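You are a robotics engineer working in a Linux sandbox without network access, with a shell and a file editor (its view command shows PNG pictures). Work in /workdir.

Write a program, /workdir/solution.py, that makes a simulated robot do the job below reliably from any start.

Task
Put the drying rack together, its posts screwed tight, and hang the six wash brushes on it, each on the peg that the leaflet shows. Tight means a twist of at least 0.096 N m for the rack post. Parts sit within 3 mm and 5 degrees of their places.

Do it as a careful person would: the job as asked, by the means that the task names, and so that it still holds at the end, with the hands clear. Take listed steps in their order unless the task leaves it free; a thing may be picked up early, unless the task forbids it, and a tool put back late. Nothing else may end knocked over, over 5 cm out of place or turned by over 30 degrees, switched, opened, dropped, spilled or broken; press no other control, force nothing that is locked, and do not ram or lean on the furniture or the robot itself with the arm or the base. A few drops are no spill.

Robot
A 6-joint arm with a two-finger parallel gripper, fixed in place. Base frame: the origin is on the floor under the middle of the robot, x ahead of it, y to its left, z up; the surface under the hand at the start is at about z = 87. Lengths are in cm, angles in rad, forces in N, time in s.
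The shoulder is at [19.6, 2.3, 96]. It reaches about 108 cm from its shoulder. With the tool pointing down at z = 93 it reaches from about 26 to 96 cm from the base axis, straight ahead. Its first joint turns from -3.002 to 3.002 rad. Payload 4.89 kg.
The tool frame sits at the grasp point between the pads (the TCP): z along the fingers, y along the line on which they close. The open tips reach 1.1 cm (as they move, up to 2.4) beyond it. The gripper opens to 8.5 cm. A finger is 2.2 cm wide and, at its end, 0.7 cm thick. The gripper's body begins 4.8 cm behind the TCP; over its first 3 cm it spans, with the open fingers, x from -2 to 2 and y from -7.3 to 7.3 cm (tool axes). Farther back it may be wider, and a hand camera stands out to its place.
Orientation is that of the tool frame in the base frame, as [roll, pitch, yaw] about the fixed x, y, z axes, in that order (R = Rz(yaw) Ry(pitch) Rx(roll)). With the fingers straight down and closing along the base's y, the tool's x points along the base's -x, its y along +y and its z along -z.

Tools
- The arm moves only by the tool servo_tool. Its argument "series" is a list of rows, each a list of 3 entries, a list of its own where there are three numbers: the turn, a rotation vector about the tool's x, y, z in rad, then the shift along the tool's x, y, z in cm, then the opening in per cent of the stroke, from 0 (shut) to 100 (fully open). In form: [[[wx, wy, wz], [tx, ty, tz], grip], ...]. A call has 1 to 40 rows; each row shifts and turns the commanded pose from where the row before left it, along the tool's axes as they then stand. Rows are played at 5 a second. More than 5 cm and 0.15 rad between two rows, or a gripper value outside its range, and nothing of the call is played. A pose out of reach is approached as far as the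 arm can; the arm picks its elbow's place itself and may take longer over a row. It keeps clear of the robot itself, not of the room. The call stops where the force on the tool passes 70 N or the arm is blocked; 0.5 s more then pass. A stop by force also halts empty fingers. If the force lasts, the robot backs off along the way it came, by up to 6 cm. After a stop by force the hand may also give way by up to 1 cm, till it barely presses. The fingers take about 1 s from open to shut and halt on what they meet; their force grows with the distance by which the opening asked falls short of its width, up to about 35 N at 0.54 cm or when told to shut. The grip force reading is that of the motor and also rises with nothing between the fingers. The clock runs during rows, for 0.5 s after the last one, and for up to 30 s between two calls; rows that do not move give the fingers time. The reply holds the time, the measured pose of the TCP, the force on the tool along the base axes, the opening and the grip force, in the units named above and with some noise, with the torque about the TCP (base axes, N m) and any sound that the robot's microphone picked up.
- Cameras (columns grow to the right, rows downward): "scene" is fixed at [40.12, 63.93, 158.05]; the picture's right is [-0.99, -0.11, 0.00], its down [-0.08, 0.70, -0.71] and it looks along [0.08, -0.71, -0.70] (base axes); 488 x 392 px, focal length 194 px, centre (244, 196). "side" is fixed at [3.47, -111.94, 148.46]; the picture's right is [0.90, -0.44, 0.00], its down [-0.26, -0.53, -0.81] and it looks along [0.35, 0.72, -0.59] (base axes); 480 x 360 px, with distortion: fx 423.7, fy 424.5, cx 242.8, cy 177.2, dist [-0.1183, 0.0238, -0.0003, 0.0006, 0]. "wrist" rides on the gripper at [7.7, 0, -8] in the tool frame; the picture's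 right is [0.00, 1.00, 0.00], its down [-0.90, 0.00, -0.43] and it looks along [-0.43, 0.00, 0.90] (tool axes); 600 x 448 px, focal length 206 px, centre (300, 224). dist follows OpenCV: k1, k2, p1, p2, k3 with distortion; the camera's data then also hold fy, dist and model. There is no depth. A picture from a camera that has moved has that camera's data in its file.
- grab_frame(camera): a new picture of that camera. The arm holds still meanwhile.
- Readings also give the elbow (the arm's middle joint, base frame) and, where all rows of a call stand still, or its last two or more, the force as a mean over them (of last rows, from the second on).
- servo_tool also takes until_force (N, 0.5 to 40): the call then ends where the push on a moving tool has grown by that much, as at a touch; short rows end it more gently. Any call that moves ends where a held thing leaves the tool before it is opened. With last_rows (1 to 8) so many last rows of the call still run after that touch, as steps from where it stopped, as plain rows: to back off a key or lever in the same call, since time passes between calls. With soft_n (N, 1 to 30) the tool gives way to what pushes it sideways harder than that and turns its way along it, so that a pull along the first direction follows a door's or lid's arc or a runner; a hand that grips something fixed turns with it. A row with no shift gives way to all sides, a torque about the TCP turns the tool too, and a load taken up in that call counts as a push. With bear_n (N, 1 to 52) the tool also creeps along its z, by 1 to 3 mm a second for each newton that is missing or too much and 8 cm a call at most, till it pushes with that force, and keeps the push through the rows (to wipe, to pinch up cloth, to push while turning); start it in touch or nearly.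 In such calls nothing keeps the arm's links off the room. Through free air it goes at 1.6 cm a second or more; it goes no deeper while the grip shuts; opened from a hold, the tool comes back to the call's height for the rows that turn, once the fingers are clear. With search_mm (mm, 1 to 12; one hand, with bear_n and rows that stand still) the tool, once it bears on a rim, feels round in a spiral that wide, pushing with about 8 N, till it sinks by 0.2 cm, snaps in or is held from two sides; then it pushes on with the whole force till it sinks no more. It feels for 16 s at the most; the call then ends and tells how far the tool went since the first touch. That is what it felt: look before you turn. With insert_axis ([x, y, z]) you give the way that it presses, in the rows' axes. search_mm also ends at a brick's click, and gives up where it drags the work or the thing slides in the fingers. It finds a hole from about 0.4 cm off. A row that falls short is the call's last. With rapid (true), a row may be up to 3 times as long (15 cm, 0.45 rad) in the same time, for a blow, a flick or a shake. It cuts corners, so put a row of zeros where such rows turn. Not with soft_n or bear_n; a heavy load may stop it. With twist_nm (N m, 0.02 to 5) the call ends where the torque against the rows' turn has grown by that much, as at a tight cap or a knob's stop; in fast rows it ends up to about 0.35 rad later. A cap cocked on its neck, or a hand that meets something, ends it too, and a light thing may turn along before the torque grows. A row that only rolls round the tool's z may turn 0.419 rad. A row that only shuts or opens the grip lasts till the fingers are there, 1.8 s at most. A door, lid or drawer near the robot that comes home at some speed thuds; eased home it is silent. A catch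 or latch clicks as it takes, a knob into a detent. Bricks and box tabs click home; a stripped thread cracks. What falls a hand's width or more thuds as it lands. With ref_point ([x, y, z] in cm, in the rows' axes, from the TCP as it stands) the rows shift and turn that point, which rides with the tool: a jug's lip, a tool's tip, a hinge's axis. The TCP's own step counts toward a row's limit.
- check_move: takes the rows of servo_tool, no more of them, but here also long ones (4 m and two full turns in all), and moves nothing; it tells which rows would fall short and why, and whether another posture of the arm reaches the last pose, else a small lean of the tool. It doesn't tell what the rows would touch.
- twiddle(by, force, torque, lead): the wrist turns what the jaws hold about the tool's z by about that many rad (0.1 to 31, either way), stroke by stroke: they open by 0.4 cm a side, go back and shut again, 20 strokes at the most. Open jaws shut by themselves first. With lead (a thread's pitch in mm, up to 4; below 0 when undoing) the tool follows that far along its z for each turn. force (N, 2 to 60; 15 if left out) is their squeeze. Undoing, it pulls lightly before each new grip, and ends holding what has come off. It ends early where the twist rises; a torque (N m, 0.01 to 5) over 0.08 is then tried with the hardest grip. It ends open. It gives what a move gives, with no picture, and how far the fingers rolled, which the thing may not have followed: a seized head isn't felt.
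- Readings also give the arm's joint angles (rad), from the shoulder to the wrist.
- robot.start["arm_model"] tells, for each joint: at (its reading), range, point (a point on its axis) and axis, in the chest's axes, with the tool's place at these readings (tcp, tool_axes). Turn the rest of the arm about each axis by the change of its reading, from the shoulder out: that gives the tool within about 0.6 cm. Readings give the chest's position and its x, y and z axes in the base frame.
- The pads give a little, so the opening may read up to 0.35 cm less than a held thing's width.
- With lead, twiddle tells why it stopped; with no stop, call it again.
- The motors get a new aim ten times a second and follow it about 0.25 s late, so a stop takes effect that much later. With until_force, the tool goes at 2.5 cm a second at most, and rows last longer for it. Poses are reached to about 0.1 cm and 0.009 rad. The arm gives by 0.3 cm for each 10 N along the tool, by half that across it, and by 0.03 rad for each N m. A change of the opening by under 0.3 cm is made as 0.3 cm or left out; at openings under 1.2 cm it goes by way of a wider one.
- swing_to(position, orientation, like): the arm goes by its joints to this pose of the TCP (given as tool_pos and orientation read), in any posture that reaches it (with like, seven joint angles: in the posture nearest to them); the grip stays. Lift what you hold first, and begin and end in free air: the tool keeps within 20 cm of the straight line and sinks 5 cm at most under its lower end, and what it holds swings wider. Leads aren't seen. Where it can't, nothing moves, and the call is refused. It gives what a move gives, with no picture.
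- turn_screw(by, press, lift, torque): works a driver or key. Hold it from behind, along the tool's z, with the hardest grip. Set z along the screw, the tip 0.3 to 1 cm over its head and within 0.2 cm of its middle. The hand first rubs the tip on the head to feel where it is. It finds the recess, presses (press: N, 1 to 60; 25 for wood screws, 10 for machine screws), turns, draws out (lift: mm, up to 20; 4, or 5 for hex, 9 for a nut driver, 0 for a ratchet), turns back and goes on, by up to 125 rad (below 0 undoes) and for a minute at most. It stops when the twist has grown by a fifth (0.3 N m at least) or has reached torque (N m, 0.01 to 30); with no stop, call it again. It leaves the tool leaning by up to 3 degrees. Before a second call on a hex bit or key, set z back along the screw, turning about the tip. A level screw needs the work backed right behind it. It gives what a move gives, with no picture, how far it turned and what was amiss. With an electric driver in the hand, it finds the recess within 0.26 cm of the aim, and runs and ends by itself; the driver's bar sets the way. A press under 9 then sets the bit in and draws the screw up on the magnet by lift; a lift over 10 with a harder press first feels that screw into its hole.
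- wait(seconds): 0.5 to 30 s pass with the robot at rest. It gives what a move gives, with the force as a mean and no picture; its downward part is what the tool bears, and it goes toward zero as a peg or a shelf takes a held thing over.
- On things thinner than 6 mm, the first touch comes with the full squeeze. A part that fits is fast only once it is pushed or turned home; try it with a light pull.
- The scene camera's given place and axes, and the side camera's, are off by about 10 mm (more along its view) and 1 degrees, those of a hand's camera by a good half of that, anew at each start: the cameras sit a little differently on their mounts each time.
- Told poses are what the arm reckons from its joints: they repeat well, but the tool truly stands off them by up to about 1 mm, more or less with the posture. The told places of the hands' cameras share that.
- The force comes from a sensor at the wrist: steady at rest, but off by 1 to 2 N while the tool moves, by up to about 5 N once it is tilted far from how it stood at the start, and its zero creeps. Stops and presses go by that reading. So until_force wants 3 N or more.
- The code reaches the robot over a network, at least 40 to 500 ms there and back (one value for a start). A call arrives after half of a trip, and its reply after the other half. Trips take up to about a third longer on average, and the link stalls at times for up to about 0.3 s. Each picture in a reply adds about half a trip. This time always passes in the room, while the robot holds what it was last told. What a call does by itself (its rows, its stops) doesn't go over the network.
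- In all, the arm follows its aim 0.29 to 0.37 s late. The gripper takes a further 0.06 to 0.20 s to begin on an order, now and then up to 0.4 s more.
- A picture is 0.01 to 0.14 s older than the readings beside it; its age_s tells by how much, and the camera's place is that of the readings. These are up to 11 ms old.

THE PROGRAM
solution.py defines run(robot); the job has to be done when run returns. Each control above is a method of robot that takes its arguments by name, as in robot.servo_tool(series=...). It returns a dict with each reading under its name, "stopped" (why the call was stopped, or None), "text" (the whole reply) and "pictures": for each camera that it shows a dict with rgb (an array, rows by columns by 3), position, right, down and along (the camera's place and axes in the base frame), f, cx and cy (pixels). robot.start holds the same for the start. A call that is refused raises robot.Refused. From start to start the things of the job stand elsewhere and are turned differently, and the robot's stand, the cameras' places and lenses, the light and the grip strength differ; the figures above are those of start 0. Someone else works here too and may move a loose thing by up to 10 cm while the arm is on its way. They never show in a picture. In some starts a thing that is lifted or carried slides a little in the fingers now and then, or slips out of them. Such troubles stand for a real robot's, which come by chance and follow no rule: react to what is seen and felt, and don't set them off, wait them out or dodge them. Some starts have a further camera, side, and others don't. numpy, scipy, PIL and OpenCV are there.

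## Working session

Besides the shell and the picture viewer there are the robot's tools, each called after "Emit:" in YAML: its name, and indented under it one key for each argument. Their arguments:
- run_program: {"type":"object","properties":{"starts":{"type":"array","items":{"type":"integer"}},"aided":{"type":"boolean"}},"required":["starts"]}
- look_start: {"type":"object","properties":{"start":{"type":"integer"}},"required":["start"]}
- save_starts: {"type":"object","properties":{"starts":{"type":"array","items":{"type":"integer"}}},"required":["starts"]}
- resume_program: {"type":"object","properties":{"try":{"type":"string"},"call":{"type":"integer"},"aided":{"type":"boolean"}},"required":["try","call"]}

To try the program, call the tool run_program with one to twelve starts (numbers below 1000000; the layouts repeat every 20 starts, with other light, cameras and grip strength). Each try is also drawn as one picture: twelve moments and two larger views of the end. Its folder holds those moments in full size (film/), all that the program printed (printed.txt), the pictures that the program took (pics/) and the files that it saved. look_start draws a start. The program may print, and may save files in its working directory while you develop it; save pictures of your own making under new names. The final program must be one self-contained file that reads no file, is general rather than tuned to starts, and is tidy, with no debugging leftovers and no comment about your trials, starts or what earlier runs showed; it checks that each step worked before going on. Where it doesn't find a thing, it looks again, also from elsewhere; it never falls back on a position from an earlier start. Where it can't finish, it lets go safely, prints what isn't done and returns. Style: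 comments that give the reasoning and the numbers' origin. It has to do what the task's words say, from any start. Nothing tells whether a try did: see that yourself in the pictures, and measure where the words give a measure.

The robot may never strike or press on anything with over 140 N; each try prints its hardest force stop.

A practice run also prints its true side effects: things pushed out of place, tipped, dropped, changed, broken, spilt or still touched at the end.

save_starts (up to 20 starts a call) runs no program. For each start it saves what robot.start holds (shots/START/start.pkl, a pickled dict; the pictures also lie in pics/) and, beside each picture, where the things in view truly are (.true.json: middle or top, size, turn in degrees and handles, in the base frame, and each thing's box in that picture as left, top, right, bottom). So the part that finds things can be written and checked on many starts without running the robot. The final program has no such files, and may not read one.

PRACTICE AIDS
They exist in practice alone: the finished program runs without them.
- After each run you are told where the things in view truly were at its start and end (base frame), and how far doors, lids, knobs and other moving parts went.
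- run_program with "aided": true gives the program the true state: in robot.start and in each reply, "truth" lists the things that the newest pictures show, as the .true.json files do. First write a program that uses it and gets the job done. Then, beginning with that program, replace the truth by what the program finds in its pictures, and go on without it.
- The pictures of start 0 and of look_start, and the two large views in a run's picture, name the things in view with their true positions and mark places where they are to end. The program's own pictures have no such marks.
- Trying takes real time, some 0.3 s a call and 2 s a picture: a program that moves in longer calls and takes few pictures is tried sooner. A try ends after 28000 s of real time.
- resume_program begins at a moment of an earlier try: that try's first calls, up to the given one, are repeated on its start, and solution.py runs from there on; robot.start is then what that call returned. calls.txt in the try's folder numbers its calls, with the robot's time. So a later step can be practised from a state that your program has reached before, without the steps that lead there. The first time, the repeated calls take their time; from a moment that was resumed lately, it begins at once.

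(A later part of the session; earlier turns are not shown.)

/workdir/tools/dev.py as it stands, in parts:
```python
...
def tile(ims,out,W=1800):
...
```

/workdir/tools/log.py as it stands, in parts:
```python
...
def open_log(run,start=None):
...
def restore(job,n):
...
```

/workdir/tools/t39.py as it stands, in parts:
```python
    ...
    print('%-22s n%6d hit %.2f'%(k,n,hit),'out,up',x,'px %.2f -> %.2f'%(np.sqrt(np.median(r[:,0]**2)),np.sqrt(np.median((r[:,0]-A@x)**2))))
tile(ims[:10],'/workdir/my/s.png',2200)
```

```bash
cd /workdir && grep -v '^\.\.\.' runs/019_start24/printed.txt | cut -c1-190 | sed -n '28,175p'
```

```text
      sight_base  cpu 0.8 [[ 47.4 -58.2  86.8] s0.80 l0.90 n396]
    #19 servo t46 11  [44.88, -58.66, 101.52] F [-0.5, 0.0, -0.9] w 8.52  
    #20 view 9
      sight_base  cpu 0.7 [[ 47.4 -58.1  86.9] s0.74 l0.89 n383]
    #21 servo t49 2  [44.89, -58.66, 101.51] F [-0.2, -0.2, -0.7] w 1.44  
    #22 servo t51 5  [49.78, -58.02, 92.68] F [-0.5, -0.2, -0.6] w 1.44  
    #23 servo t54 17 {'until_force': 4.0} [49.81, -58.05, 91.36] F [-0.6, 0.4, 0.4] w 1.44 stopped in row 13: the force on the tool changed by as much as was ask 
    #24 servo t55 3  [49.83, -57.95, 95.23] F [-0.8, -0.4, -1.4] w 1.44  
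   mount [-0.251 -0.056  0.801 -0.     0.001 -0.001] desk [ 47.413 -58.174  86.959] -85.23625111272452
== survey #24 cpu 9
    #25 servo t58 11  [37.1, -56.61, 119.08] F [0.1, -0.7, -0.6] w 1.44  
    #26 view 10
    #27 servo t61 10  [37.19, -32.5, 119.03] F [-0.7, -0.9, -0.3] w 1.44  
    #28 view 11
    #29 servo t64 10  [40.22, -40.42, 119.06] F [-0.8, 0.5, -0.5] w 1.44  
    #30 view 12
      spot post cpu 0.8 [[ 48.5 -29.9  88.2] s0.51 l0.87 n673] [[ 50.2 -23.7  88.2] s0.50 l0.88 n629] [[ 47.2 -28.2  88.2] s0.21 l0.47 n624]
      spot post cpu 0.8 [[ 48.5 -29.9  88.2] s0.51 l0.87 n673] [[ 50.2 -23.7  88.2] s0.50 l0.88 n629] [[ 47.2 -28.2  88.2] s0.21 l0.47 n624]
      spot holder cpu 0.9 [[ 49.3 -26.7  87. ] s0.51 l0.77 n339] [[ 34.4 -28.7  87. ] s0.40 l0.79 n528] [[ 33.8 -24.6  87. ] s0.35 l0.89 n468]
      spot dish cpu 1.5 [[ 36.5 -64.6  87. ] s0.58 l0.94 n621] [[ 37.2 -51.5  87. ] s0.57 l0.93 n601] [[ 66.4 -38.   87. ] s0.37 l0.72 n362]
      spot dish cpu 1.5 [[ 37.2 -51.5  87. ] s0.57 l0.93 n601] [[ 66.4 -38.   87. ] s0.37 l0.72 n362] [[ 69.4 -38.2  87. ] s0.34 l0.81 n264]
      spot rail cpu 2.6 [[ 28.2 -62.1  87. ] s0.56 l0.91 n1443] [[ 28.7 -58.3  87. ] s0.41 l0.88 n1425] [[ 27.8 -65.8  87. ] s0.36 l0.90 n1453]
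      spot red brush cpu 1.4 [[ 39.8 -28.5  88.5] s0.69 l0.95 n623] [[ 31.2 -29.9  88.5] s0.30 l0.91 n624] [[  4.7 -13.9  88.5] s0.22 l0.01 n97]
      spot yellow brush cpu 1.4 [[ 37.8 -16.3  88.5] s0.68 l0.94 n392] [[ 29.6 -17.6  88.5] s0.26 l0.89 n430] [[ 41.4 -36.6  88.5] s0.53 l0.04 n623]
      spot green brush cpu 1.4 [[ 41.1 -36.6  88.5] s0.72 l0.94 n595] [[ 33.2 -37.8  88.5] s0.31 l0.89 n599] [[ 40.6 -32.5  88.5] s0.34 l0.07 n621]
      spot blue brush cpu 2.1 [[ 38.4 -20.4  88.5] s0.58 l0.96 n433] [[ 31.  -21.5  88.5] s0.32 l0.91 n451] [[ 40.8 -32.4  88.5] s0.51 l0.09 n590]
      spot white brush cpu 2.0 [[ 40.4 -32.5  88.5] s0.61 l0.98 n558] [[ 61.9 -36.6  88.5] s0.38 l0.91 n221] [[ 33.1 -33.7  88.5] s0.32 l0.94 n579]
      spot black brush cpu 1.8 [[ 39.1 -24.5  88.5] s0.59 l0.93 n413] [[ 32.5 -25.8  88.5] s0.37 l0.87 n407] [[ 42.  -47.4  88.5] s0.53 l0.00 n77]
    #31 servo t85 7  [37.34, -56.63, 119.1] F [-0.9, 0.4, 0.0] w 1.44  
    #32 view 13
    #33 servo t88 10  [37.27, -32.5, 119.06] F [0.1, -0.2, -0.8] w 1.44  
    #34 view 14
    #35 servo t91 10  [40.2, -40.56, 119.08] F [-0.4, -0.1, -0.2] w 1.44  
    #36 view 15
      spot post cpu 4.7 [[ 48.4 -29.9  88.1] s0.57 l0.89 n651] [[ 50.3 -23.7  88.2] s0.49 l0.87 n704] [[ 22.8 -88.6  89. ] s0.33 l0.64 n397]
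      fit post v[13, 14, 15, 13, 14, 15] s0.57 l0.88 n1296 step [ 0.032  0.016  0.114  0.002 -0.003  0.004] mid [ 48.501 -29.861  97.663]
      fit post v[13, 14, 15] s0.57 l0.88 n649 step [-0.038 -0.026 -0.103 -0.003  0.004  0.   ] mid [ 48.5   -29.857  97.56 ]
      fit post v[13, 14, 15] s0.57 l0.88 n648 step [ 0.001 -0.002  0.089 -0.     0.    -0.   ] mid [ 48.501 -29.859  97.648]
      fit post v[13, 14, 15] s0.57 l0.88 n648 step [-0.002 -0.006 -0.    -0.     0.     0.   ] mid [ 48.499 -29.865  97.648]
      fit dish v[13, 14, 15] s0.54 l0.95 n532 step [-0.    -0.031 -0.    -0.    -0.     0.002] mid [ 36.534 -64.571  87.809]
      fit dish v[13, 14, 15] s0.53 l0.93 n655 step [-0.038 -0.027  0.    -0.    -0.    -0.002] mid [ 37.187 -51.55   87.809]
      fit rail v[13, 14, 15] s0.52 l0.91 n1382 step [-0.039  0.025  0.     0.     0.     0.001] mid [ 26.736 -61.841  87.759]
      fit red brush v[13, 14, 15] s0.70 l0.95 n666 step [ 0.014 -0.003 -0.    -0.     0.     0.   ] mid [ 33.244 -29.632  88.509]
      fit yellow brush v[13, 14, 15] s0.68 l0.95 n325 step [ 0.025 -0.001  0.    -0.    -0.     0.   ] mid [ 31.437 -17.404  88.509]
      fit green brush v[13, 14, 15] s0.73 l0.93 n565 step [ 0.04   0.001 -0.    -0.     0.     0.001] mid [ 34.956 -37.662  88.509]
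      fit blue brush v[13, 14, 15] s0.69 l0.97 n446 step [ 0.034  0.036  0.     0.    -0.     0.003] mid [ 32.492 -21.379  88.509]
      fit white brush v[13, 14, 15] s0.62 l0.97 n566 step [ 0.047 -0.014 -0.    -0.     0.    -0.001] mid [ 34.724 -33.514  88.509]
      fit black brush v[13, 14, 15] s0.65 l0.93 n446 step [ 0.025  0.003 -0.    -0.     0.    -0.001] mid [ 33.529 -25.434  88.509]
      spot post cpu 0.9 [[ 50.3 -23.6  88.2] s0.48 l0.87 n633] [[ 57.3 -34.6  88.2] s0.21 l0.77 n539] [[ 47.8 -27.9  88.2] s0.15 l0.56 n467]
      spot holder cpu 0.9 [[ 49.3 -26.7  87. ] s0.58 l0.85 n307] [[ 26.7 -13.3  87. ] s0.35 l0.69 n201] [[ 36.1 -36.6  87. ] s0.27 l0.71 n238]
    #37 servo t101 10  [37.26, -56.67, 119.12] F [-0.3, 0.2, -0.6] w 1.44  
    #38 view 16
    #39 servo t104 10  [37.18, -32.54, 119.06] F [-0.3, -0.2, -0.5] w 1.44  
    #40 view 17
    #41 servo t107 10  [40.23, -40.56, 119.09] F [-0.8, 0.5, -1.1] w 1.44  
    #42 view 18
      spot post cpu 4.7 [[ 50.1 -23.7  88.1] s0.52 l0.87 n589] [[ 39.6 -88.7  89. ] s0.35 l0.63 n369] [[ 20.8 -88.6  89. ] s0.32 l0.62 n381]
      fit post v[16, 17, 18, 16, 17, 18] s0.52 l0.87 n1178 step [-0.002 -0.003 -0.001 -0.     0.     0.001] mid [ 50.219 -23.69   97.492]
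      fit post v[16, 17, 18] s0.53 l0.87 n589 step [ 0.004  0.008  0.002  0.001 -0.    -0.   ] mid [ 50.22  -23.688  97.493]
      fit post v[16, 17, 18] s0.51 l0.87 n589 step [ 0.025  0.027  0.045 -0.     0.     0.   ] mid [ 50.245 -23.661  97.538]
      fit post v[16, 17, 18] s0.57 l0.88 n598 step [-0.038 -0.032 -0.    -0.     0.     0.001] mid [ 48.463 -29.892  97.648]
      fit post v[16, 17, 18] s0.51 l0.88 n589 step [ 0.011  0.009  0.    -0.     0.     0.002] mid [ 50.256 -23.652  97.538]
      fit holder v[16, 17, 18] s0.63 l0.89 n258 step [ 0.013 -0.024  0.     0.     0.     0.004] mid [ 49.321 -26.737  88.109]
      fit dish v[16, 17, 18] s0.55 l0.96 n537 step [ 0.221 -0.025 -0.    -0.    -0.    -0.001] mid [ 36.557 -64.35   87.809]
      fit dish v[16, 17, 18] s0.54 l0.93 n655 step [-0.027 -0.013  0.    -0.    -0.    -0.001] mid [ 37.173 -51.538  87.809]
      fit rail v[16, 17, 18] s0.56 l0.91 n1382 step [0.016 0.018 0.    0.    0.    0.003] mid [ 26.722 -61.897  87.759]
      fit red brush v[16, 17, 18] s0.72 l0.94 n676 step [ 0.025 -0.014 -0.     0.     0.    -0.   ] mid [ 33.256 -29.639  88.509]
      fit yellow brush v[16, 17, 18] s0.67 l0.96 n328 step [-0.003  0.022  0.     0.    -0.     0.004] mid [ 31.408 -17.407  88.509]
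      fit green brush v[16, 17, 18] s0.72 l0.93 n559 step [ 0.035 -0.002 -0.     0.     0.     0.002] mid [ 34.953 -37.671  88.509]
      fit blue brush v[16, 17, 18] s0.57 l0.96 n438 step [ 0.018  0.007 -0.     0.     0.     0.002] mid [ 32.48  -21.406  88.509]
      fit white brush v[16, 17, 18] s0.61 l0.96 n566 step [ 0.063 -0.014  0.     0.    -0.     0.   ] mid [ 34.741 -33.52   88.509]
      fit black brush v[16, 17, 18] s0.65 l0.92 n446 step [0.03  0.015 0.    0.    0.    0.001] mid [ 33.534 -25.432  88.509]
== turn the base #42 cpu 42
== right post #42 cpu 42
    #43 servo t115 2  [40.22, -40.56, 119.09] F [-0.8, 0.4, -0.9] w 3.63  
    #44 servo t119 13  [48.45, -29.86, 110.43] F [-0.2, 0.0, -0.3] w 3.63  
    #45 view 19
      fit post v[19] s0.55 l0.53 n241 step [-0.156 -0.012 -0.    -0.    -0.    -0.001] mid [ 48.345 -29.872  97.648]
    #46 servo t120 3  [48.31, -29.88, 109.42] F [-0.1, 0.3, 0.2] w 3.63  
    #47 servo t124 14 {'until_force': 6.0} [48.32, -29.88, 103.19] F [-0.3, -0.8, 0.4] w 3.63  
    #48 servo t125 2  [48.33, -29.89, 103.2] F [-0.4, -0.8, 0.5] w 2.01  
    #49 servo t127 6  [48.34, -29.87, 106.2] F [-0.2, -0.2, -1.3] w 2.01  
    #50 servo t134 28  [50.48, -65.49, 106.19] F [-0.4, 0.1, -0.9] w 2.01  
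    #51 view 20
      fit post v[20] s0.53 l0.88 n185 step [ 0.221  0.157 -0.029  0.009 -0.015 -0.   ] mid [ 50.368 -65.568 100.608]
      fit post v[20] s0.53 l0.89 n186 step [ 0.354  0.257 -0.043  0.016 -0.024  0.001] mid [ 50.323 -65.608 100.591]
      fit post v[20] s0.49 l0.88 n185 step [ 0.234  0.172  0.023  0.006 -0.01  -0.   ] mid [ 50.309 -65.616 100.661]
      fit post v[20] s0.53 l0.89 n186 step [ 0.332  0.241 -0.042  0.015 -0.023  0.001] mid [ 50.332 -65.601 100.593]
      fit base v[20] s0.90 l0.87 n355 step [-0.021  0.01   0.    -0.     0.    -0.001] mid [ 47.421 -58.152  88.559]
      fit base v[20] s0.90 l0.87 n355 step [-0.022  0.007  0.    -0.     0.    -0.001] mid [ 47.418 -58.151  88.559]
      fit base v[20] s0.90 l0.87 n355 step [-0.022  0.01   0.    -0.     0.    -0.001] mid [ 47.421 -58.151  88.559]
    #52 servo t135 2  [50.47, -65.49, 106.16] F [-0.6, 0.5, -0.7] w 2.01  
    #53 view 21
      fit post v[21] s0.61 l0.87 n185 step [ 0.007  0.006 -0.003  0.001 -0.001  0.   ] mid [ 50.463 -65.525 100.573]
      fit post v[21] s0.61 l0.87 n185 step [ 0.007  0.005 -0.005  0.001 -0.001  0.   ] mid [ 50.464 -65.524 100.571]
      fit post v[21] s0.61 l0.87 n185 step [ 0.008  0.005 -0.004  0.001 -0.001  0.   ] mid [ 50.464 -65.525 100.572]
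      fit post v[21] s0.61 l0.87 n185 step [ 0.007  0.006 -0.005  0.001 -0.001  0.   ] mid [ 50.464 -65.524 100.571]
      fit base v[21] s0.90 l0.87 n356 step [ 0.002  0.001  0.    -0.     0.    -0.001] mid [ 47.422 -58.154  88.559]
      fit base v[21] s0.90 l0.87 n356 step [ 0.002  0.001  0.    -0.     0.    -0.001] mid [ 47.422 -58.154  88.559]
      fit base v[21] s0.90 l0.87 n356 step [ 0.002  0.001  0.    -0.     0.    -0.001] mid [ 47.422 -58.154  88.559]
    #54 servo t137 2  [50.47, -65.49, 106.16] F [-0.3, 0.6, -0.6] w 2.01  
      offset [0.006 0.063 2.214]
      offset [0.006 0.063 2.214]
      offset [0.006 0.063 2.214]
    #55 servo t139 15 {'until_force': 9.0} [50.48, -65.47, 105.18] F [-0.5, 0.0, 1.0] w 2.01 stopped in row 10: the force on the tool changed by as much as was ask 
      offset [0.013 0.089 1.234]
    #56 servo t143 14  [50.47, -65.52, 105.17] F [-0.7, -0.7, 3.5] w 2.01  
    #57 servo t144 9 {'until_force': 9.0} [50.45, -65.52, 105.17] F [-0.5, -0.5, 0.5] w 2.01 stopped in row 5: the force on the tool changed by as much as was aske 
      offset [ 0.045 -0.075  1.224]
    #58 servo t148 14  [50.42, -65.51, 105.15] F [-0.1, -0.3, 2.9] w 2.01  
    #59 servo t150 9 {'until_force': 9.0} [50.44, -65.51, 105.15] F [-0.3, -0.5, 0.6] w 2.01 stopped in row 5: the force on the tool changed by as much as was aske 
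      offset [0.027 0.085 1.204]
    #60 servo t151 3  [50.43, -65.52, 106.1] F [-0.4, -0.2, -1.3] w 2.01  
right post: the post stopped 1.2 cm over its seat
    #61 servo t152 2  [50.41, -65.51, 106.17] F [-0.4, -0.2, -0.8] w 2.01  
    #62 view 22
      fit post v[22] s0.52 l0.88 n185 step [ 0.06  -0.015  0.017 -0.001 -0.005 -0.   ] mid [ 50.386 -65.568 100.601]
      fit post v[22] s0.51 l0.88 n187 step [ 0.135  0.039 -0.04   0.004 -0.012  0.   ] mid [ 50.382 -65.571 100.543]
      fit post v[22] s0.52 l0.88 n185 step [ 0.057 -0.018  0.024 -0.002 -0.004  0.   ] mid [ 50.384 -65.569 100.607]
      fit post v[22] s0.49 l0.85 n164 step [-0.214 -0.196  0.852 -0.023  0.028  0.   ] mid [ 50.353 -65.591 101.43 ]
      fit base v[22] s0.90 l0.88 n356 step [ 0.017  0.023  0.    -0.     0.     0.   ] mid [ 47.446 -58.17   88.559]
      fit base v[22] s0.90 l0.88 n356 step [ 0.018  0.024  0.    -0.     0.     0.001] mid [ 47.447 -58.17   88.559]
      fit base v[22] s0.90 l0.88 n356 step [ 0.017  0.023  0.    -0.     0.     0.   ] mid [ 47.446 -58.17   88.559]
    #63 servo t154 2  [50.42, -65.49, 106.15] F [0.0, -0.2, -0.8] w 2.01  
      offset [ 0.038 -0.071  2.221]
    #64 servo t155 2  [50.49, -65.44, 106.11] F [-0.5, -0.5, -0.9] w 2.01  
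      offset [-0.006  0.003  2.181]
      offset [-0.006  0.003  2.181]
    #65 servo t157 15 {'until_force': 9.0} [50.49, -65.45, 105.13] F [0.2, -0.4, 0.4] w 2.01 stopped in row 10: the force on the tool changed by as much as was ask 
      offset [0.004 0.002 1.201]
    #66 servo t161 14  [50.5, -65.49, 105.12] F [-1.2, -0.2, 4.0] w 2.01  
    #67 servo t162 9 {'until_force': 9.0} [50.48, -65.45, 105.12] F [-0.4, -0.3, 0.6] w 2.01 stopped in row 5: the force on the tool changed by as much as was aske 
      offset [0.007 0.134 1.192]
    #68 servo t166 14  [50.56, -65.52, 105.12] F [-0.2, -1.6, 4.1] w 2.01  
    #69 servo t168 9 {'until_force': 9.0} [50.53, -65.54, 105.12] F [-0.2, -0.8, 1.4] w 2.01 stopped in row 5: the force on the tool changed by as much as was aske 
      offset [-0.018  0.055  1.191]
    #70 servo t169 3  [50.58, -65.47, 106.06] F [-0.9, -0.4, -1.4] w 2.01  
right post: the post stopped 1.2 cm over its seat
    #71 servo t170 2  [50.43, -65.49, 106.12] F [-0.4, 0.0, -0.9] w 2.01  
    #72 view 23
      fit post v[23] s0.62 l0.88 n184 step [-0.037 -0.023  0.038 -0.001  0.002  0.   ] mid [ 50.457 -65.548 100.589]
      fit post v[23] s0.62 l0.88 n184 step [-0.039 -0.023  0.047 -0.002  0.003  0.   ] mid [ 50.452 -65.552 100.598]
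      fit post v[23] s0.63 l0.88 n184 step [-0.039 -0.023  0.047 -0.002  0.003  0.   ] mid [ 50.452 -65.552 100.597]
      fit post v[23] s0.62 l0.88 n184 step [-0.04  -0.023  0.042 -0.002  0.003 -0.   ] mid [ 50.454 -65.55  100.593]
      fit base v[23] s0.90 l0.87 n356 step [-0.02  -0.012 -0.    -0.     0.    -0.   ] mid [ 47.432 -58.151  88.559]
      fit base v[23] s0.90 l0.87 n356 step [-0.02  -0.012 -0.    -0.     0.    -0.   ] mid [ 47.433 -58.15   88.559]
      fit base v[23] s0.90 l0.87 n356 step [-0.02  -0.012 -0.    -0.     0.    -0.   ] mid [ 47.433 -58.15   88.559]
    #73 servo t172 2  [50.33, -65.45, 106.11] F [-0.1, -0.3, -0.7] w 2.01  
```

```bash
cd /workdir/tools && cat > t40.py <<'E'
from log import *
import sys
job=open_log(sys.argv[1]); ims=[]
for n in map(int,sys.argv[2].split(',')):
    v=restore(job,min(n+1,len(job.G)-1)) if False else restore(job,n)
    ims.append(cv2.resize(v.rgb[:,:,::-1].astype(np.uint8),None,fx=1.3,fy=1.3,interpolation=cv2.INTER_CUBIC)); cv2.putText(ims[-1],'v%d'%n,(5,18),0,.55,(0,255,255),2)
tile(ims,'/workdir/my/s.png')
E
python3 t40.py 019_start24 11,19,21,22; cat dev.py | head -60; grep -v '^\.\.\.' ../runs/019_start24/printed.txt | cut -c1-190 | tail -22
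```

```text
import pickle,cv2,numpy as np,sys,glob
np.set_printoptions(precision=3,suppress=True,linewidth=200)
def load(*names):
    g={}
    exec(compile(''.join(open(f'/workdir/src/{n}.py').read() for n in names),'lib','exec'),g)
    return g
def old_views(L,run,mode='mix'):
    S=[s for s in pickle.load(open(run+'/shots.pkl','rb'))]
    W=[s for s in S if s['pic']['rgb'].shape[1]==600]
    M=[np.linalg.inv(L['pose'](s['p'],s['R']))@L['told_camera'](s['pic']) for s in W]
    st=np.array([L['step_between'](M[0],m) for m in M])
    lens=L['Lens'](M[0]@L['nudge'](np.median(st,0))); lens.mount[:3,3]=[7.7,0,-8]
    V=[]
    for s in S:
        H=L['pose'](s['p'],s['R']); C=L['told_camera'](s['pic'])@np.linalg.inv(lens.mount)
        if mode=='mix': H[:3,:3]=C[:3,:3]
        if mode=='cam': H=C; H[:3,3]-=[-0.012,0.081,-0.01]
        v=L['View'](s['pic'],H,8.5 if s['gw'] is None else s['gw'],lens) if s['pic']['rgb'].shape[1]==600 else None
        if v: v.tag=s['tag']
        V.append(v)
    return V,lens,st
def draw(L,view,items,k=3,crop=True,pad=15,mask=False,label=None,gamma=1):
    im=cv2.resize(np.clip(255*(view.rgb[:,:,::-1]/255)**gamma,0,255).astype(np.uint8),None,fx=k,fy=k,interpolation=cv2.INTER_CUBIC)
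    allp=[]
    for e,T in items:
        t=L['Trace'](e,T,view,3)
        if not t.count: continue
        o,s=t.nearest(0.7); allp.append(t.uv)
        for p,oo,ss in zip(t.uv,o,s):
            good=abs(oo)<0.6 and ss>0.3
            cv2.circle(im,tuple(np.rint(((p+0.5)*k-0.5)*8).astype(int)),6,(0,255,0) if good else (255,0,255),-1,cv2.LINE_AA,3)
    if mask:
        m=cv2.resize(view.free(),None,fx=k,fy=k,interpolation=cv2.INTER_NEAREST)
        im[cv2.morphologyEx(m,cv2.MORPH_GRADIENT,np.ones((2,2),np.uint8))>0]=(255,255,0)
    if crop and allp:
        p=np.vstack(allp); a=np.maximum(p.min(0)-pad,0).astype(int)*k; b=(p.max(0)+pad).astype(int)*k
        im=im[a[1]:b[1],a[0]:b[0]].copy()
    if label: cv2.putText(im,label,(5,18),0,.55,(0,255,255),2)
    return im
def tile(ims,out,W=1800):
    rows=[[]];w=0
    for i in ims:
        if w+i.shape[1]>W and rows[-1]: rows.append([]);w=0
        rows[-1].append(i[:,:W]);w+=i.shape[1]
    R=[]
    for r in rows:
        H=max(i.shape[0] for i in r); r=np.hstack([cv2.copyMakeBorder(i,0,H-i.shape[0],0,0,0) for i in r]); R.append(r)
    W=max(r.shape[1] for r in R)
    cv2.imwrite(out,np.vstack([cv2.copyMakeBorder(r,0,2,0,W-r.shape[1],0) for r in R]))
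    #249 servo t828 2  [49.69, -57.23, 111.24] F [-1.1, -0.5, -1.8] w 2.4  
      offset [ 0.045 -0.024  2.803]
    #250 servo t832 18 {'until_force': 9.0} [49.75, -57.21, 108.56] F [0.5, -1.0, 0.7] w 2.4 stopped in row 18: the force on the tool changed by as much as was ask 
      offset [0.035 0.038 0.125]
    #251 servo t834 2  [49.75, -57.2, 108.56] F [-0.7, -0.6, -0.2] w 3.99  
    #252 servo t836 6  [49.56, -55.96, 113.36] F [-1.1, -1.0, -1.9] w 3.99  
    #253 view 88
      fit base v[88] s0.30 l0.21 n578 step [-0.049  0.039  0.    -0.    -0.    -0.004] mid [ 47.459 -58.019  88.559]
      fit base v[88] s0.33 l0.21 n578 step [-0.061  0.08   0.     0.    -0.    -0.009] mid [ 47.499 -58.003  88.559]
      fit base v[88] s0.33 l0.21 n578 step [-0.058  0.094  0.     0.    -0.    -0.01 ] mid [ 47.512 -58.005  88.559]
      fit rail v[88] s0.54 l0.55 n404 step [ 0.017  0.06   0.     0.    -0.    -0.003] mid [ 48.332 -58.006 106.559]
#60 right post: the post stopped 1.2 cm over its seat
#70 right post: the post stopped 1.2 cm over its seat
#107 rail: the rail is not where it was
#117 rail: the rail is not where it was
#162 rail: the base is not where it was
#183 rail: the base is not where it was
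#195 rail: the base is not where it was
#207 rail: the base is not where it was
#213 rail: the base is not where it was
#227 rail: the rail is not where it was
cpu 136
```

View /workdir/my/s.png

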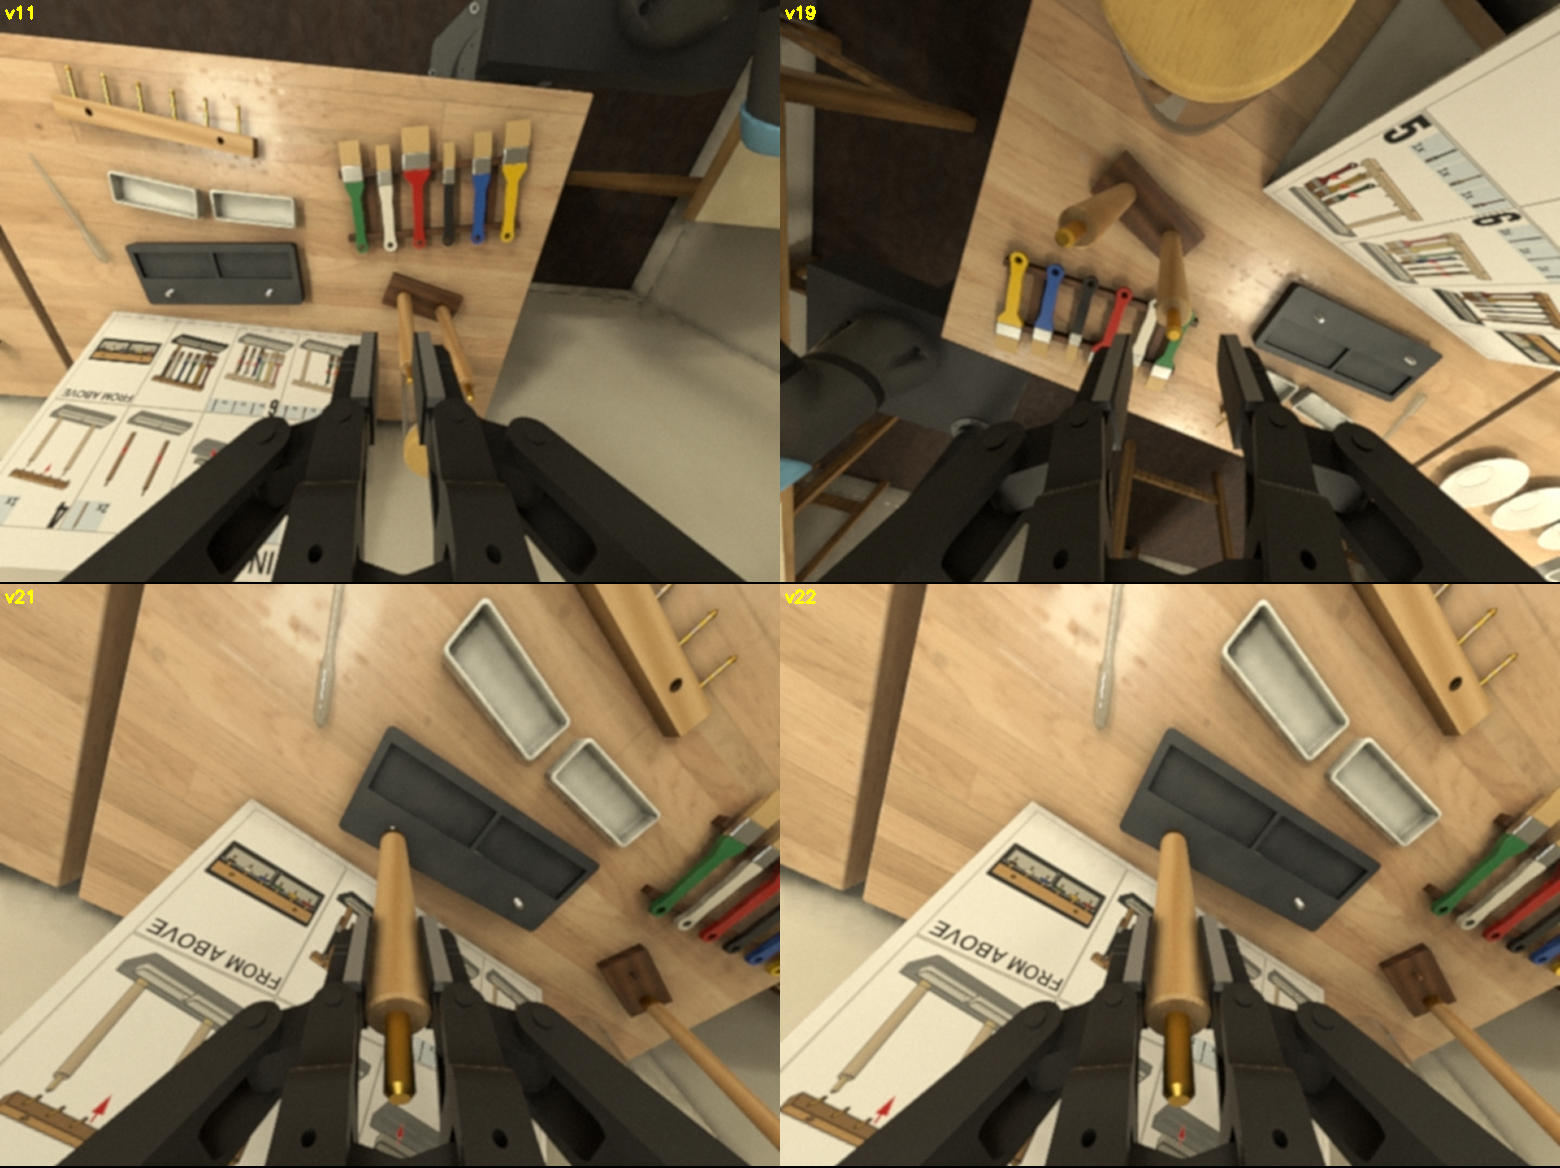

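```bash
cd /workdir && grep -v '^\.\.\.' runs/019_start24/printed.txt | cut -c1-170 | awk '/== rail/{f=1} f' | grep -v -E 'offset' | grep -E 'fit (rail|base)|rail:|spot' | head -60
```

```text
      fit rail v[29] s0.48 l0.55 n469 step [0.073 0.115 0.    0.    0.    0.007] mid [ 26.811 -61.971  87.759]
rail: the rail is not where it was
      fit rail v[30, 31] s0.61 l0.88 n1173 step [ 0.099  0.096 -0.055  0.011  0.021  0.01 ] mid [ 26.777 -62.016  87.686]
      fit rail v[30, 31] s0.62 l0.88 n1172 step [ 0.087  0.103 -0.078  0.012  0.025  0.011] mid [ 26.784 -62.008  87.663]
      fit rail v[30, 31, 32, 33] s0.56 l0.86 n2239 step [-0.032 -0.005  0.051  0.008 -0.018 -0.003] mid [ 26.771 -61.964  87.725]
      fit rail v[32, 33] s0.53 l0.84 n1066 step [-0.035  0.002  0.001  0.001 -0.003 -0.   ] mid [ 26.777 -61.927  87.725]
      fit rail v[32, 33] s0.55 l0.84 n1120 step [ 0.004 -0.015  0.033  0.     0.     0.   ] mid [ 26.762 -61.93   87.758]
      fit rail v[30, 31] s0.57 l0.88 n1172 step [ 0.104  0.001  0.     0.     0.    -0.001] mid [ 26.751 -62.031  87.758]
      spot dish cpu 0.8 [[ 36.5 -64.4  87. ] s0.49 l0.96 n531] [[ 37.1 -51.6  87. ] s0.45 l0.87 n505] [[ 25.2 -65.2  87. ] s0.26 l0.48 n219]
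      spot dish cpu 0.8 [[ 36.5 -64.4  87. ] s0.49 l0.96 n531] [[ 37.1 -51.6  87. ] s0.45 l0.87 n505] [[ 25.2 -65.2  87. ] s0.26 l0.48 n219]
      fit rail v[34] s0.50 l0.56 n458 step [0.043 0.057 0.    0.    0.    0.   ] mid [ 26.814 -61.979  87.758]
rail: the rail is not where it was
      fit rail v[35, 36] s0.62 l0.88 n1172 step [ 0.081  0.059 -0.027  0.006  0.027  0.005] mid [ 26.802 -62.045  87.721]
      fit rail v[35, 36] s0.62 l0.88 n1173 step [ 0.073  0.07  -0.054  0.01   0.025  0.004] mid [ 26.812 -62.036  87.689]
      fit rail v[35, 36, 37, 38] s0.54 l0.86 n2139 step [-0.033  0.019 -0.011  0.022 -0.014 -0.001] mid [ 26.81  -61.999  87.677]
      fit rail v[37, 38] s0.49 l0.85 n1067 step [-0.014 -0.034  0.067  0.001 -0.01  -0.003] mid [ 26.777 -61.97   87.742]
      fit rail v[39, 40, 41] s0.59 l0.91 n1394 step [ 0.013 -0.096 -0.181  0.013 -0.025 -0.009] mid [ 26.701 -62.007  87.519]
      fit rail v[39, 40, 41] s0.59 l0.91 n1421 step [ 0.01  -0.122 -0.143  0.001 -0.029 -0.009] mid [ 26.685 -62.     87.576]
      fit rail v[39, 40, 41, 42, 43] s0.55 l0.89 n2391 step [-0.077  0.105  0.222  0.029  0.002  0.005] mid [ 26.788 -61.949  87.698]
      fit rail v[42, 43] s0.50 l0.85 n1064 step [-0.029 -0.015  0.001 -0.015 -0.002 -0.   ] mid [ 26.787 -61.918  87.722]
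      fit rail v[44, 45] s0.62 l0.83 n1058 step [-0.012  0.101  0.12  -0.009  0.022  0.008] mid [ 26.804 -62.039  87.654]
      fit rail v[44, 45] s0.62 l0.83 n1058 step [-0.009  0.097  0.136 -0.009  0.022  0.008] mid [ 26.799 -62.04   87.67 ]
      fit rail v[44, 45, 46, 47] s0.54 l0.84 n2122 step [ 0.019 -0.031  0.094  0.012 -0.019 -0.003] mid [ 26.763 -62.036  87.729]
      fit rail v[46, 47] s0.50 l0.85 n1064 step [-0.078  0.006 -0.005  0.008 -0.002  0.   ] mid [ 26.772 -61.957  87.711]
      fit rail v[48, 49, 50] s0.59 l0.89 n1025 step [-0.046 -0.124 -0.089 -0.007 -0.026 -0.003] mid [ 26.695 -61.952  87.576]
      fit rail v[48, 49, 50] s0.58 l0.89 n1025 step [-0.045 -0.118 -0.141 -0.001 -0.02  -0.003] mid [ 26.696 -61.956  87.514]
      fit rail v[48, 49, 50, 51, 52] s0.54 l0.87 n2070 step [-0.046  0.117  0.203  0.037  0.002 -0.001] mid [ 26.788 -61.915  87.721]
      fit rail v[51, 52] s0.50 l0.85 n1066 step [ 0.011 -0.004 -0.008 -0.009  0.002  0.001] mid [ 26.79  -61.93   87.728]
      fit rail v[51, 52] s0.50 l0.85 n1134 step [ 0.001 -0.027  0.048  0.     0.    -0.001] mid [ 26.763 -61.926  87.775]
      fit rail v[48, 49, 50] s0.52 l0.89 n1025 step [ 0.003 -0.056 -0.     0.    -0.     0.002] mid [ 26.706 -61.926  87.775]
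      spot dish cpu 1.8 [[ 37.1 -51.3  87. ] s0.64 l0.94 n485] [[ 36.5 -64.6  87. ] s0.64 l0.94 n444] [[ 70.3 -80.6  87. ] s0.32 l0.98 n249]
      spot dish cpu 1.7 [[ 36.5 -64.6  87. ] s0.64 l0.94 n444] [[ 70.3 -80.6  87. ] s0.32 l0.98 n249] [[ 75.8 -76.8  87. ] s0.31 l0.93 n328]
      fit rail v[53] s0.51 l0.56 n462 step [0.037 0.063 0.    0.    0.    0.   ] mid [ 26.82  -61.971  87.775]
      fit rail v[54] s0.70 l0.44 n342 step [-0.005 -0.015  0.092  0.002  0.004  0.001] mid [ 44.228 -58.225 109.421]
      fit rail v[54] s0.70 l0.43 n342 step [-0.005 -0.007  0.101  0.007  0.003  0.001] mid [ 44.231 -58.224 109.422]
      fit rail v[54] s0.70 l0.43 n342 step [-0.005 -0.008  0.1    0.007  0.003  0.001] mid [ 44.231 -58.224 109.421]
      fit rail v[54] s0.70 l0.43 n342 step [-0.005 -0.009  0.1    0.006  0.003  0.001] mid [ 44.23  -58.224 109.423]
      fit base v[54] s0.45 l0.79 n212 step [ 0.066  0.065  0.    -0.     0.    -0.002] mid [ 47.404 -58.133  88.559]
      fit base v[54] s0.46 l0.77 n215 step [ 0.087  0.134  0.    -0.     0.    -0.003] mid [ 47.475 -58.148  88.559]
      fit base v[54] s0.47 l0.77 n215 step [ 0.092  0.125  0.    -0.     0.    -0.001] mid [ 47.466 -58.154  88.559]
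rail: the base is not where it was
      fit base v[55, 56] s0.68 l0.94 n1127 step [ 0.047  0.064 -0.033 -0.003  0.003 -0.   ] mid [ 47.407 -58.119  88.527]
      fit base v[55, 56] s0.68 l0.94 n1127 step [ 0.046  0.062 -0.035 -0.004  0.003 -0.   ] mid [ 47.406 -58.118  88.524]
      fit base v[55, 56, 57, 58] s0.64 l0.95 n2628 step [-0.009 -0.025 -0.054  0.001 -0.002  0.001] mid [ 47.38  -58.109  88.472]
      fit base v[57, 58] s0.67 l0.95 n1494 step [-0.027 -0.031  0.036 -0.     0.001  0.002] mid [ 47.347 -58.086  88.509]
      spot dish cpu 0.6 [[ 36.7 -64.4  87. ] s0.49 l0.98 n419] [[ 64.2 -36.5  87. ] s0.33 l0.38 n200] [[ 37.1 -57.   87. ] s0.18 l0.68 n262]
      spot rail cpu 1.6 [[ 25.8 -60.1  87. ] s0.55 l0.97 n895] [[ 25.5 -55.9  87. ] s0.39 l0.94 n808] [[ 26.1 -63.9  87. ] s0.38 l0.94 n993]
      fit rail v[59] s0.54 l0.93 n471 step [ 0.023 -0.017  0.     0.    -0.     0.003] mid [ 27.377 -59.904  87.759]
      fit rail v[60] s0.70 l0.46 n335 step [ 0.029  0.075  0.107 -0.003  0.    -0.005] mid [ 44.289 -58.388 109.502]
      fit rail v[60] s0.70 l0.46 n335 step [ 0.03   0.074  0.11  -0.003 -0.    -0.005] mid [ 44.289 -58.389 109.505]
      fit rail v[60] s0.70 l0.46 n335 step [ 0.03   0.077  0.11  -0.002  0.    -0.005] mid [ 44.29  -58.388 109.503]
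      fit rail v[60] s0.70 l0.46 n335 step [ 0.03   0.072  0.109 -0.005  0.    -0.005] mid [ 44.288 -58.389 109.507]
      fit base v[60] s0.46 l0.76 n261 step [ 0.14   0.086 -0.    -0.     0.     0.002] mid [ 47.44  -58.214  88.559]
      fit base v[60] s0.46 l0.76 n261 step [ 0.141  0.089 -0.    -0.     0.     0.002] mid [ 47.443 -58.215  88.559]
      fit base v[60] s0.46 l0.76 n261 step [ 0.141  0.089 -0.    -0.     0.     0.002] mid [ 47.444 -58.215  88.559]
rail: the base is not where it was
      fit base v[61, 62] s0.55 l0.48 n565 step [ 0.005  0.018  0.003 -0.006  0.003 -0.003] mid [ 47.372 -58.09   88.562]
      fit base v[61, 62] s0.55 l0.48 n564 step [ 0.003  0.014 -0.006 -0.007  0.004 -0.003] mid [ 47.368 -58.089  88.553]
      spot base cpu 2.5 [[ 67.1 -37.2  88.2] s0.14 l0.47 n521] [[ 68.1 -36.8  86.9] s0.14 l0.45 n501] [[ 68.5 -77.9  88.3] s0.16 l0.32 n995]
      fit base v[61, 62, 61, 62] s0.55 l0.48 n1124 step [ 0.001 -0.014 -0.004 -0.001 -0.    -0.001] mid [ 47.36  -58.091  88.558]
```

Emit:
save_starts:
  starts: [24,200,201,202,203,204,205,206,207,208,209,210,211,212,213,214,215,216,217,218]

```text
shots/24: start.pkl, pics/000_scene.true.json, pics/000_wrist.true.json, pics/000_side.true.json
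shots/200: start.pkl, pics/000_scene.true.json, pics/000_wrist.true.json, pics/000_side.true.json
shots/201: start.pkl, pics/000_scene.true.json, pics/000_wrist.true.json, pics/000_side.true.json
shots/202: start.pkl, pics/000_scene.true.json, pics/000_wrist.true.json, pics/000_side.true.json
shots/203: start.pkl, pics/000_scene.true.json, pics/000_wrist.true.json, pics/000_side.true.json
shots/204: start.pkl, pics/000_scene.true.json, pics/000_wrist.true.json, pics/000_side.true.json
shots/205: start.pkl, pics/000_scene.true.json, pics/000_wrist.true.json, pics/000_side.true.json
shots/206: start.pkl, pics/000_scene.true.json, pics/000_wrist.true.json, pics/000_side.true.json
shots/207: start.pkl, pics/000_scene.true.json, pics/000_wrist.true.json, pics/000_side.true.json
shots/208: start.pkl, pics/000_scene.true.json, pics/000_wrist.true.json, pics/000_side.true.json
shots/209: start.pkl, pics/000_scene.true.json, pics/000_wrist.true.json, pics/000_side.true.json
shots/210: start.pkl, pics/000_scene.true.json, pics/000_wrist.true.json, pics/000_side.true.json
shots/211: start.pkl, pics/000_scene.true.json, pics/000_wrist.true.json, pics/000_side.true.json
shots/212: start.pkl, pics/000_scene.true.json, pics/000_wrist.true.json, pics/000_side.true.json
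shots/213: start.pkl, pics/000_scene.true.json, pics/000_wrist.true.json, pics/000_side.true.json
shots/214: start.pkl, pics/000_scene.true.json, pics/000_wrist.true.json, pics/000_side.true.json
shots/215: start.pkl, pics/000_scene.true.json, pics/000_wrist.true.json, pics/000_side.true.json
shots/216: start.pkl, pics/000_scene.true.json, pics/000_wrist.true.json, pics/000_side.true.json
shots/217: start.pkl, pics/000_scene.true.json, pics/000_wrist.true.json, pics/000_side.true.json
shots/218: start.pkl, pics/000_scene.true.json, pics/000_wrist.true.json, pics/000_side.true.json
```

Emit:
save_starts:
  starts: [219,220,221,222,223,224,225,226,227,228,229,230,231,232,233,234,235,236,237,238]

```text
shots/219: start.pkl, pics/000_scene.true.json, pics/000_wrist.true.json, pics/000_side.true.json
shots/220: start.pkl, pics/000_scene.true.json, pics/000_wrist.true.json, pics/000_side.true.json
shots/221: start.pkl, pics/000_scene.true.json, pics/000_wrist.true.json, pics/000_side.true.json
shots/222: start.pkl, pics/000_scene.true.json, pics/000_wrist.true.json, pics/000_side.true.json
shots/223: start.pkl, pics/000_scene.true.json, pics/000_wrist.true.json, pics/000_side.true.json
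shots/224: start.pkl, pics/000_scene.true.json, pics/000_wrist.true.json, pics/000_side.true.json
shots/225: start.pkl, pics/000_scene.true.json, pics/000_wrist.true.json, pics/000_side.true.json
shots/226: start.pkl, pics/000_scene.true.json, pics/000_wrist.true.json, pics/000_side.true.json
shots/227: start.pkl, pics/000_scene.true.json, pics/000_wrist.true.json, pics/000_side.true.json
shots/228: start.pkl, pics/000_scene.true.json, pics/000_wrist.true.json, pics/000_side.true.json
shots/229: start.pkl, pics/000_scene.true.json, pics/000_wrist.true.json, pics/000_side.true.json
shots/230: start.pkl, pics/000_scene.true.json, pics/000_wrist.true.json, pics/000_side.true.json
shots/231: start.pkl, pics/000_scene.true.json, pics/000_wrist.true.json, pics/000_side.true.json
shots/232: start.pkl, pics/000_scene.true.json, pics/000_wrist.true.json, pics/000_side.true.json
shots/233: start.pkl, pics/000_scene.true.json, pics/000_wrist.true.json, pics/000_side.true.json
shots/234: start.pkl, pics/000_scene.true.json, pics/000_wrist.true.json, pics/000_side.true.json
shots/235: start.pkl, pics/000_scene.true.json, pics/000_wrist.true.json, pics/000_side.true.json
shots/236: start.pkl, pics/000_scene.true.json, pics/000_wrist.true.json, pics/000_side.true.json
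shots/237: start.pkl, pics/000_scene.true.json, pics/000_wrist.true.json, pics/000_side.true.json
shots/238: start.pkl, pics/000_scene.true.json, pics/000_wrist.true.json, pics/000_side.true.json
```

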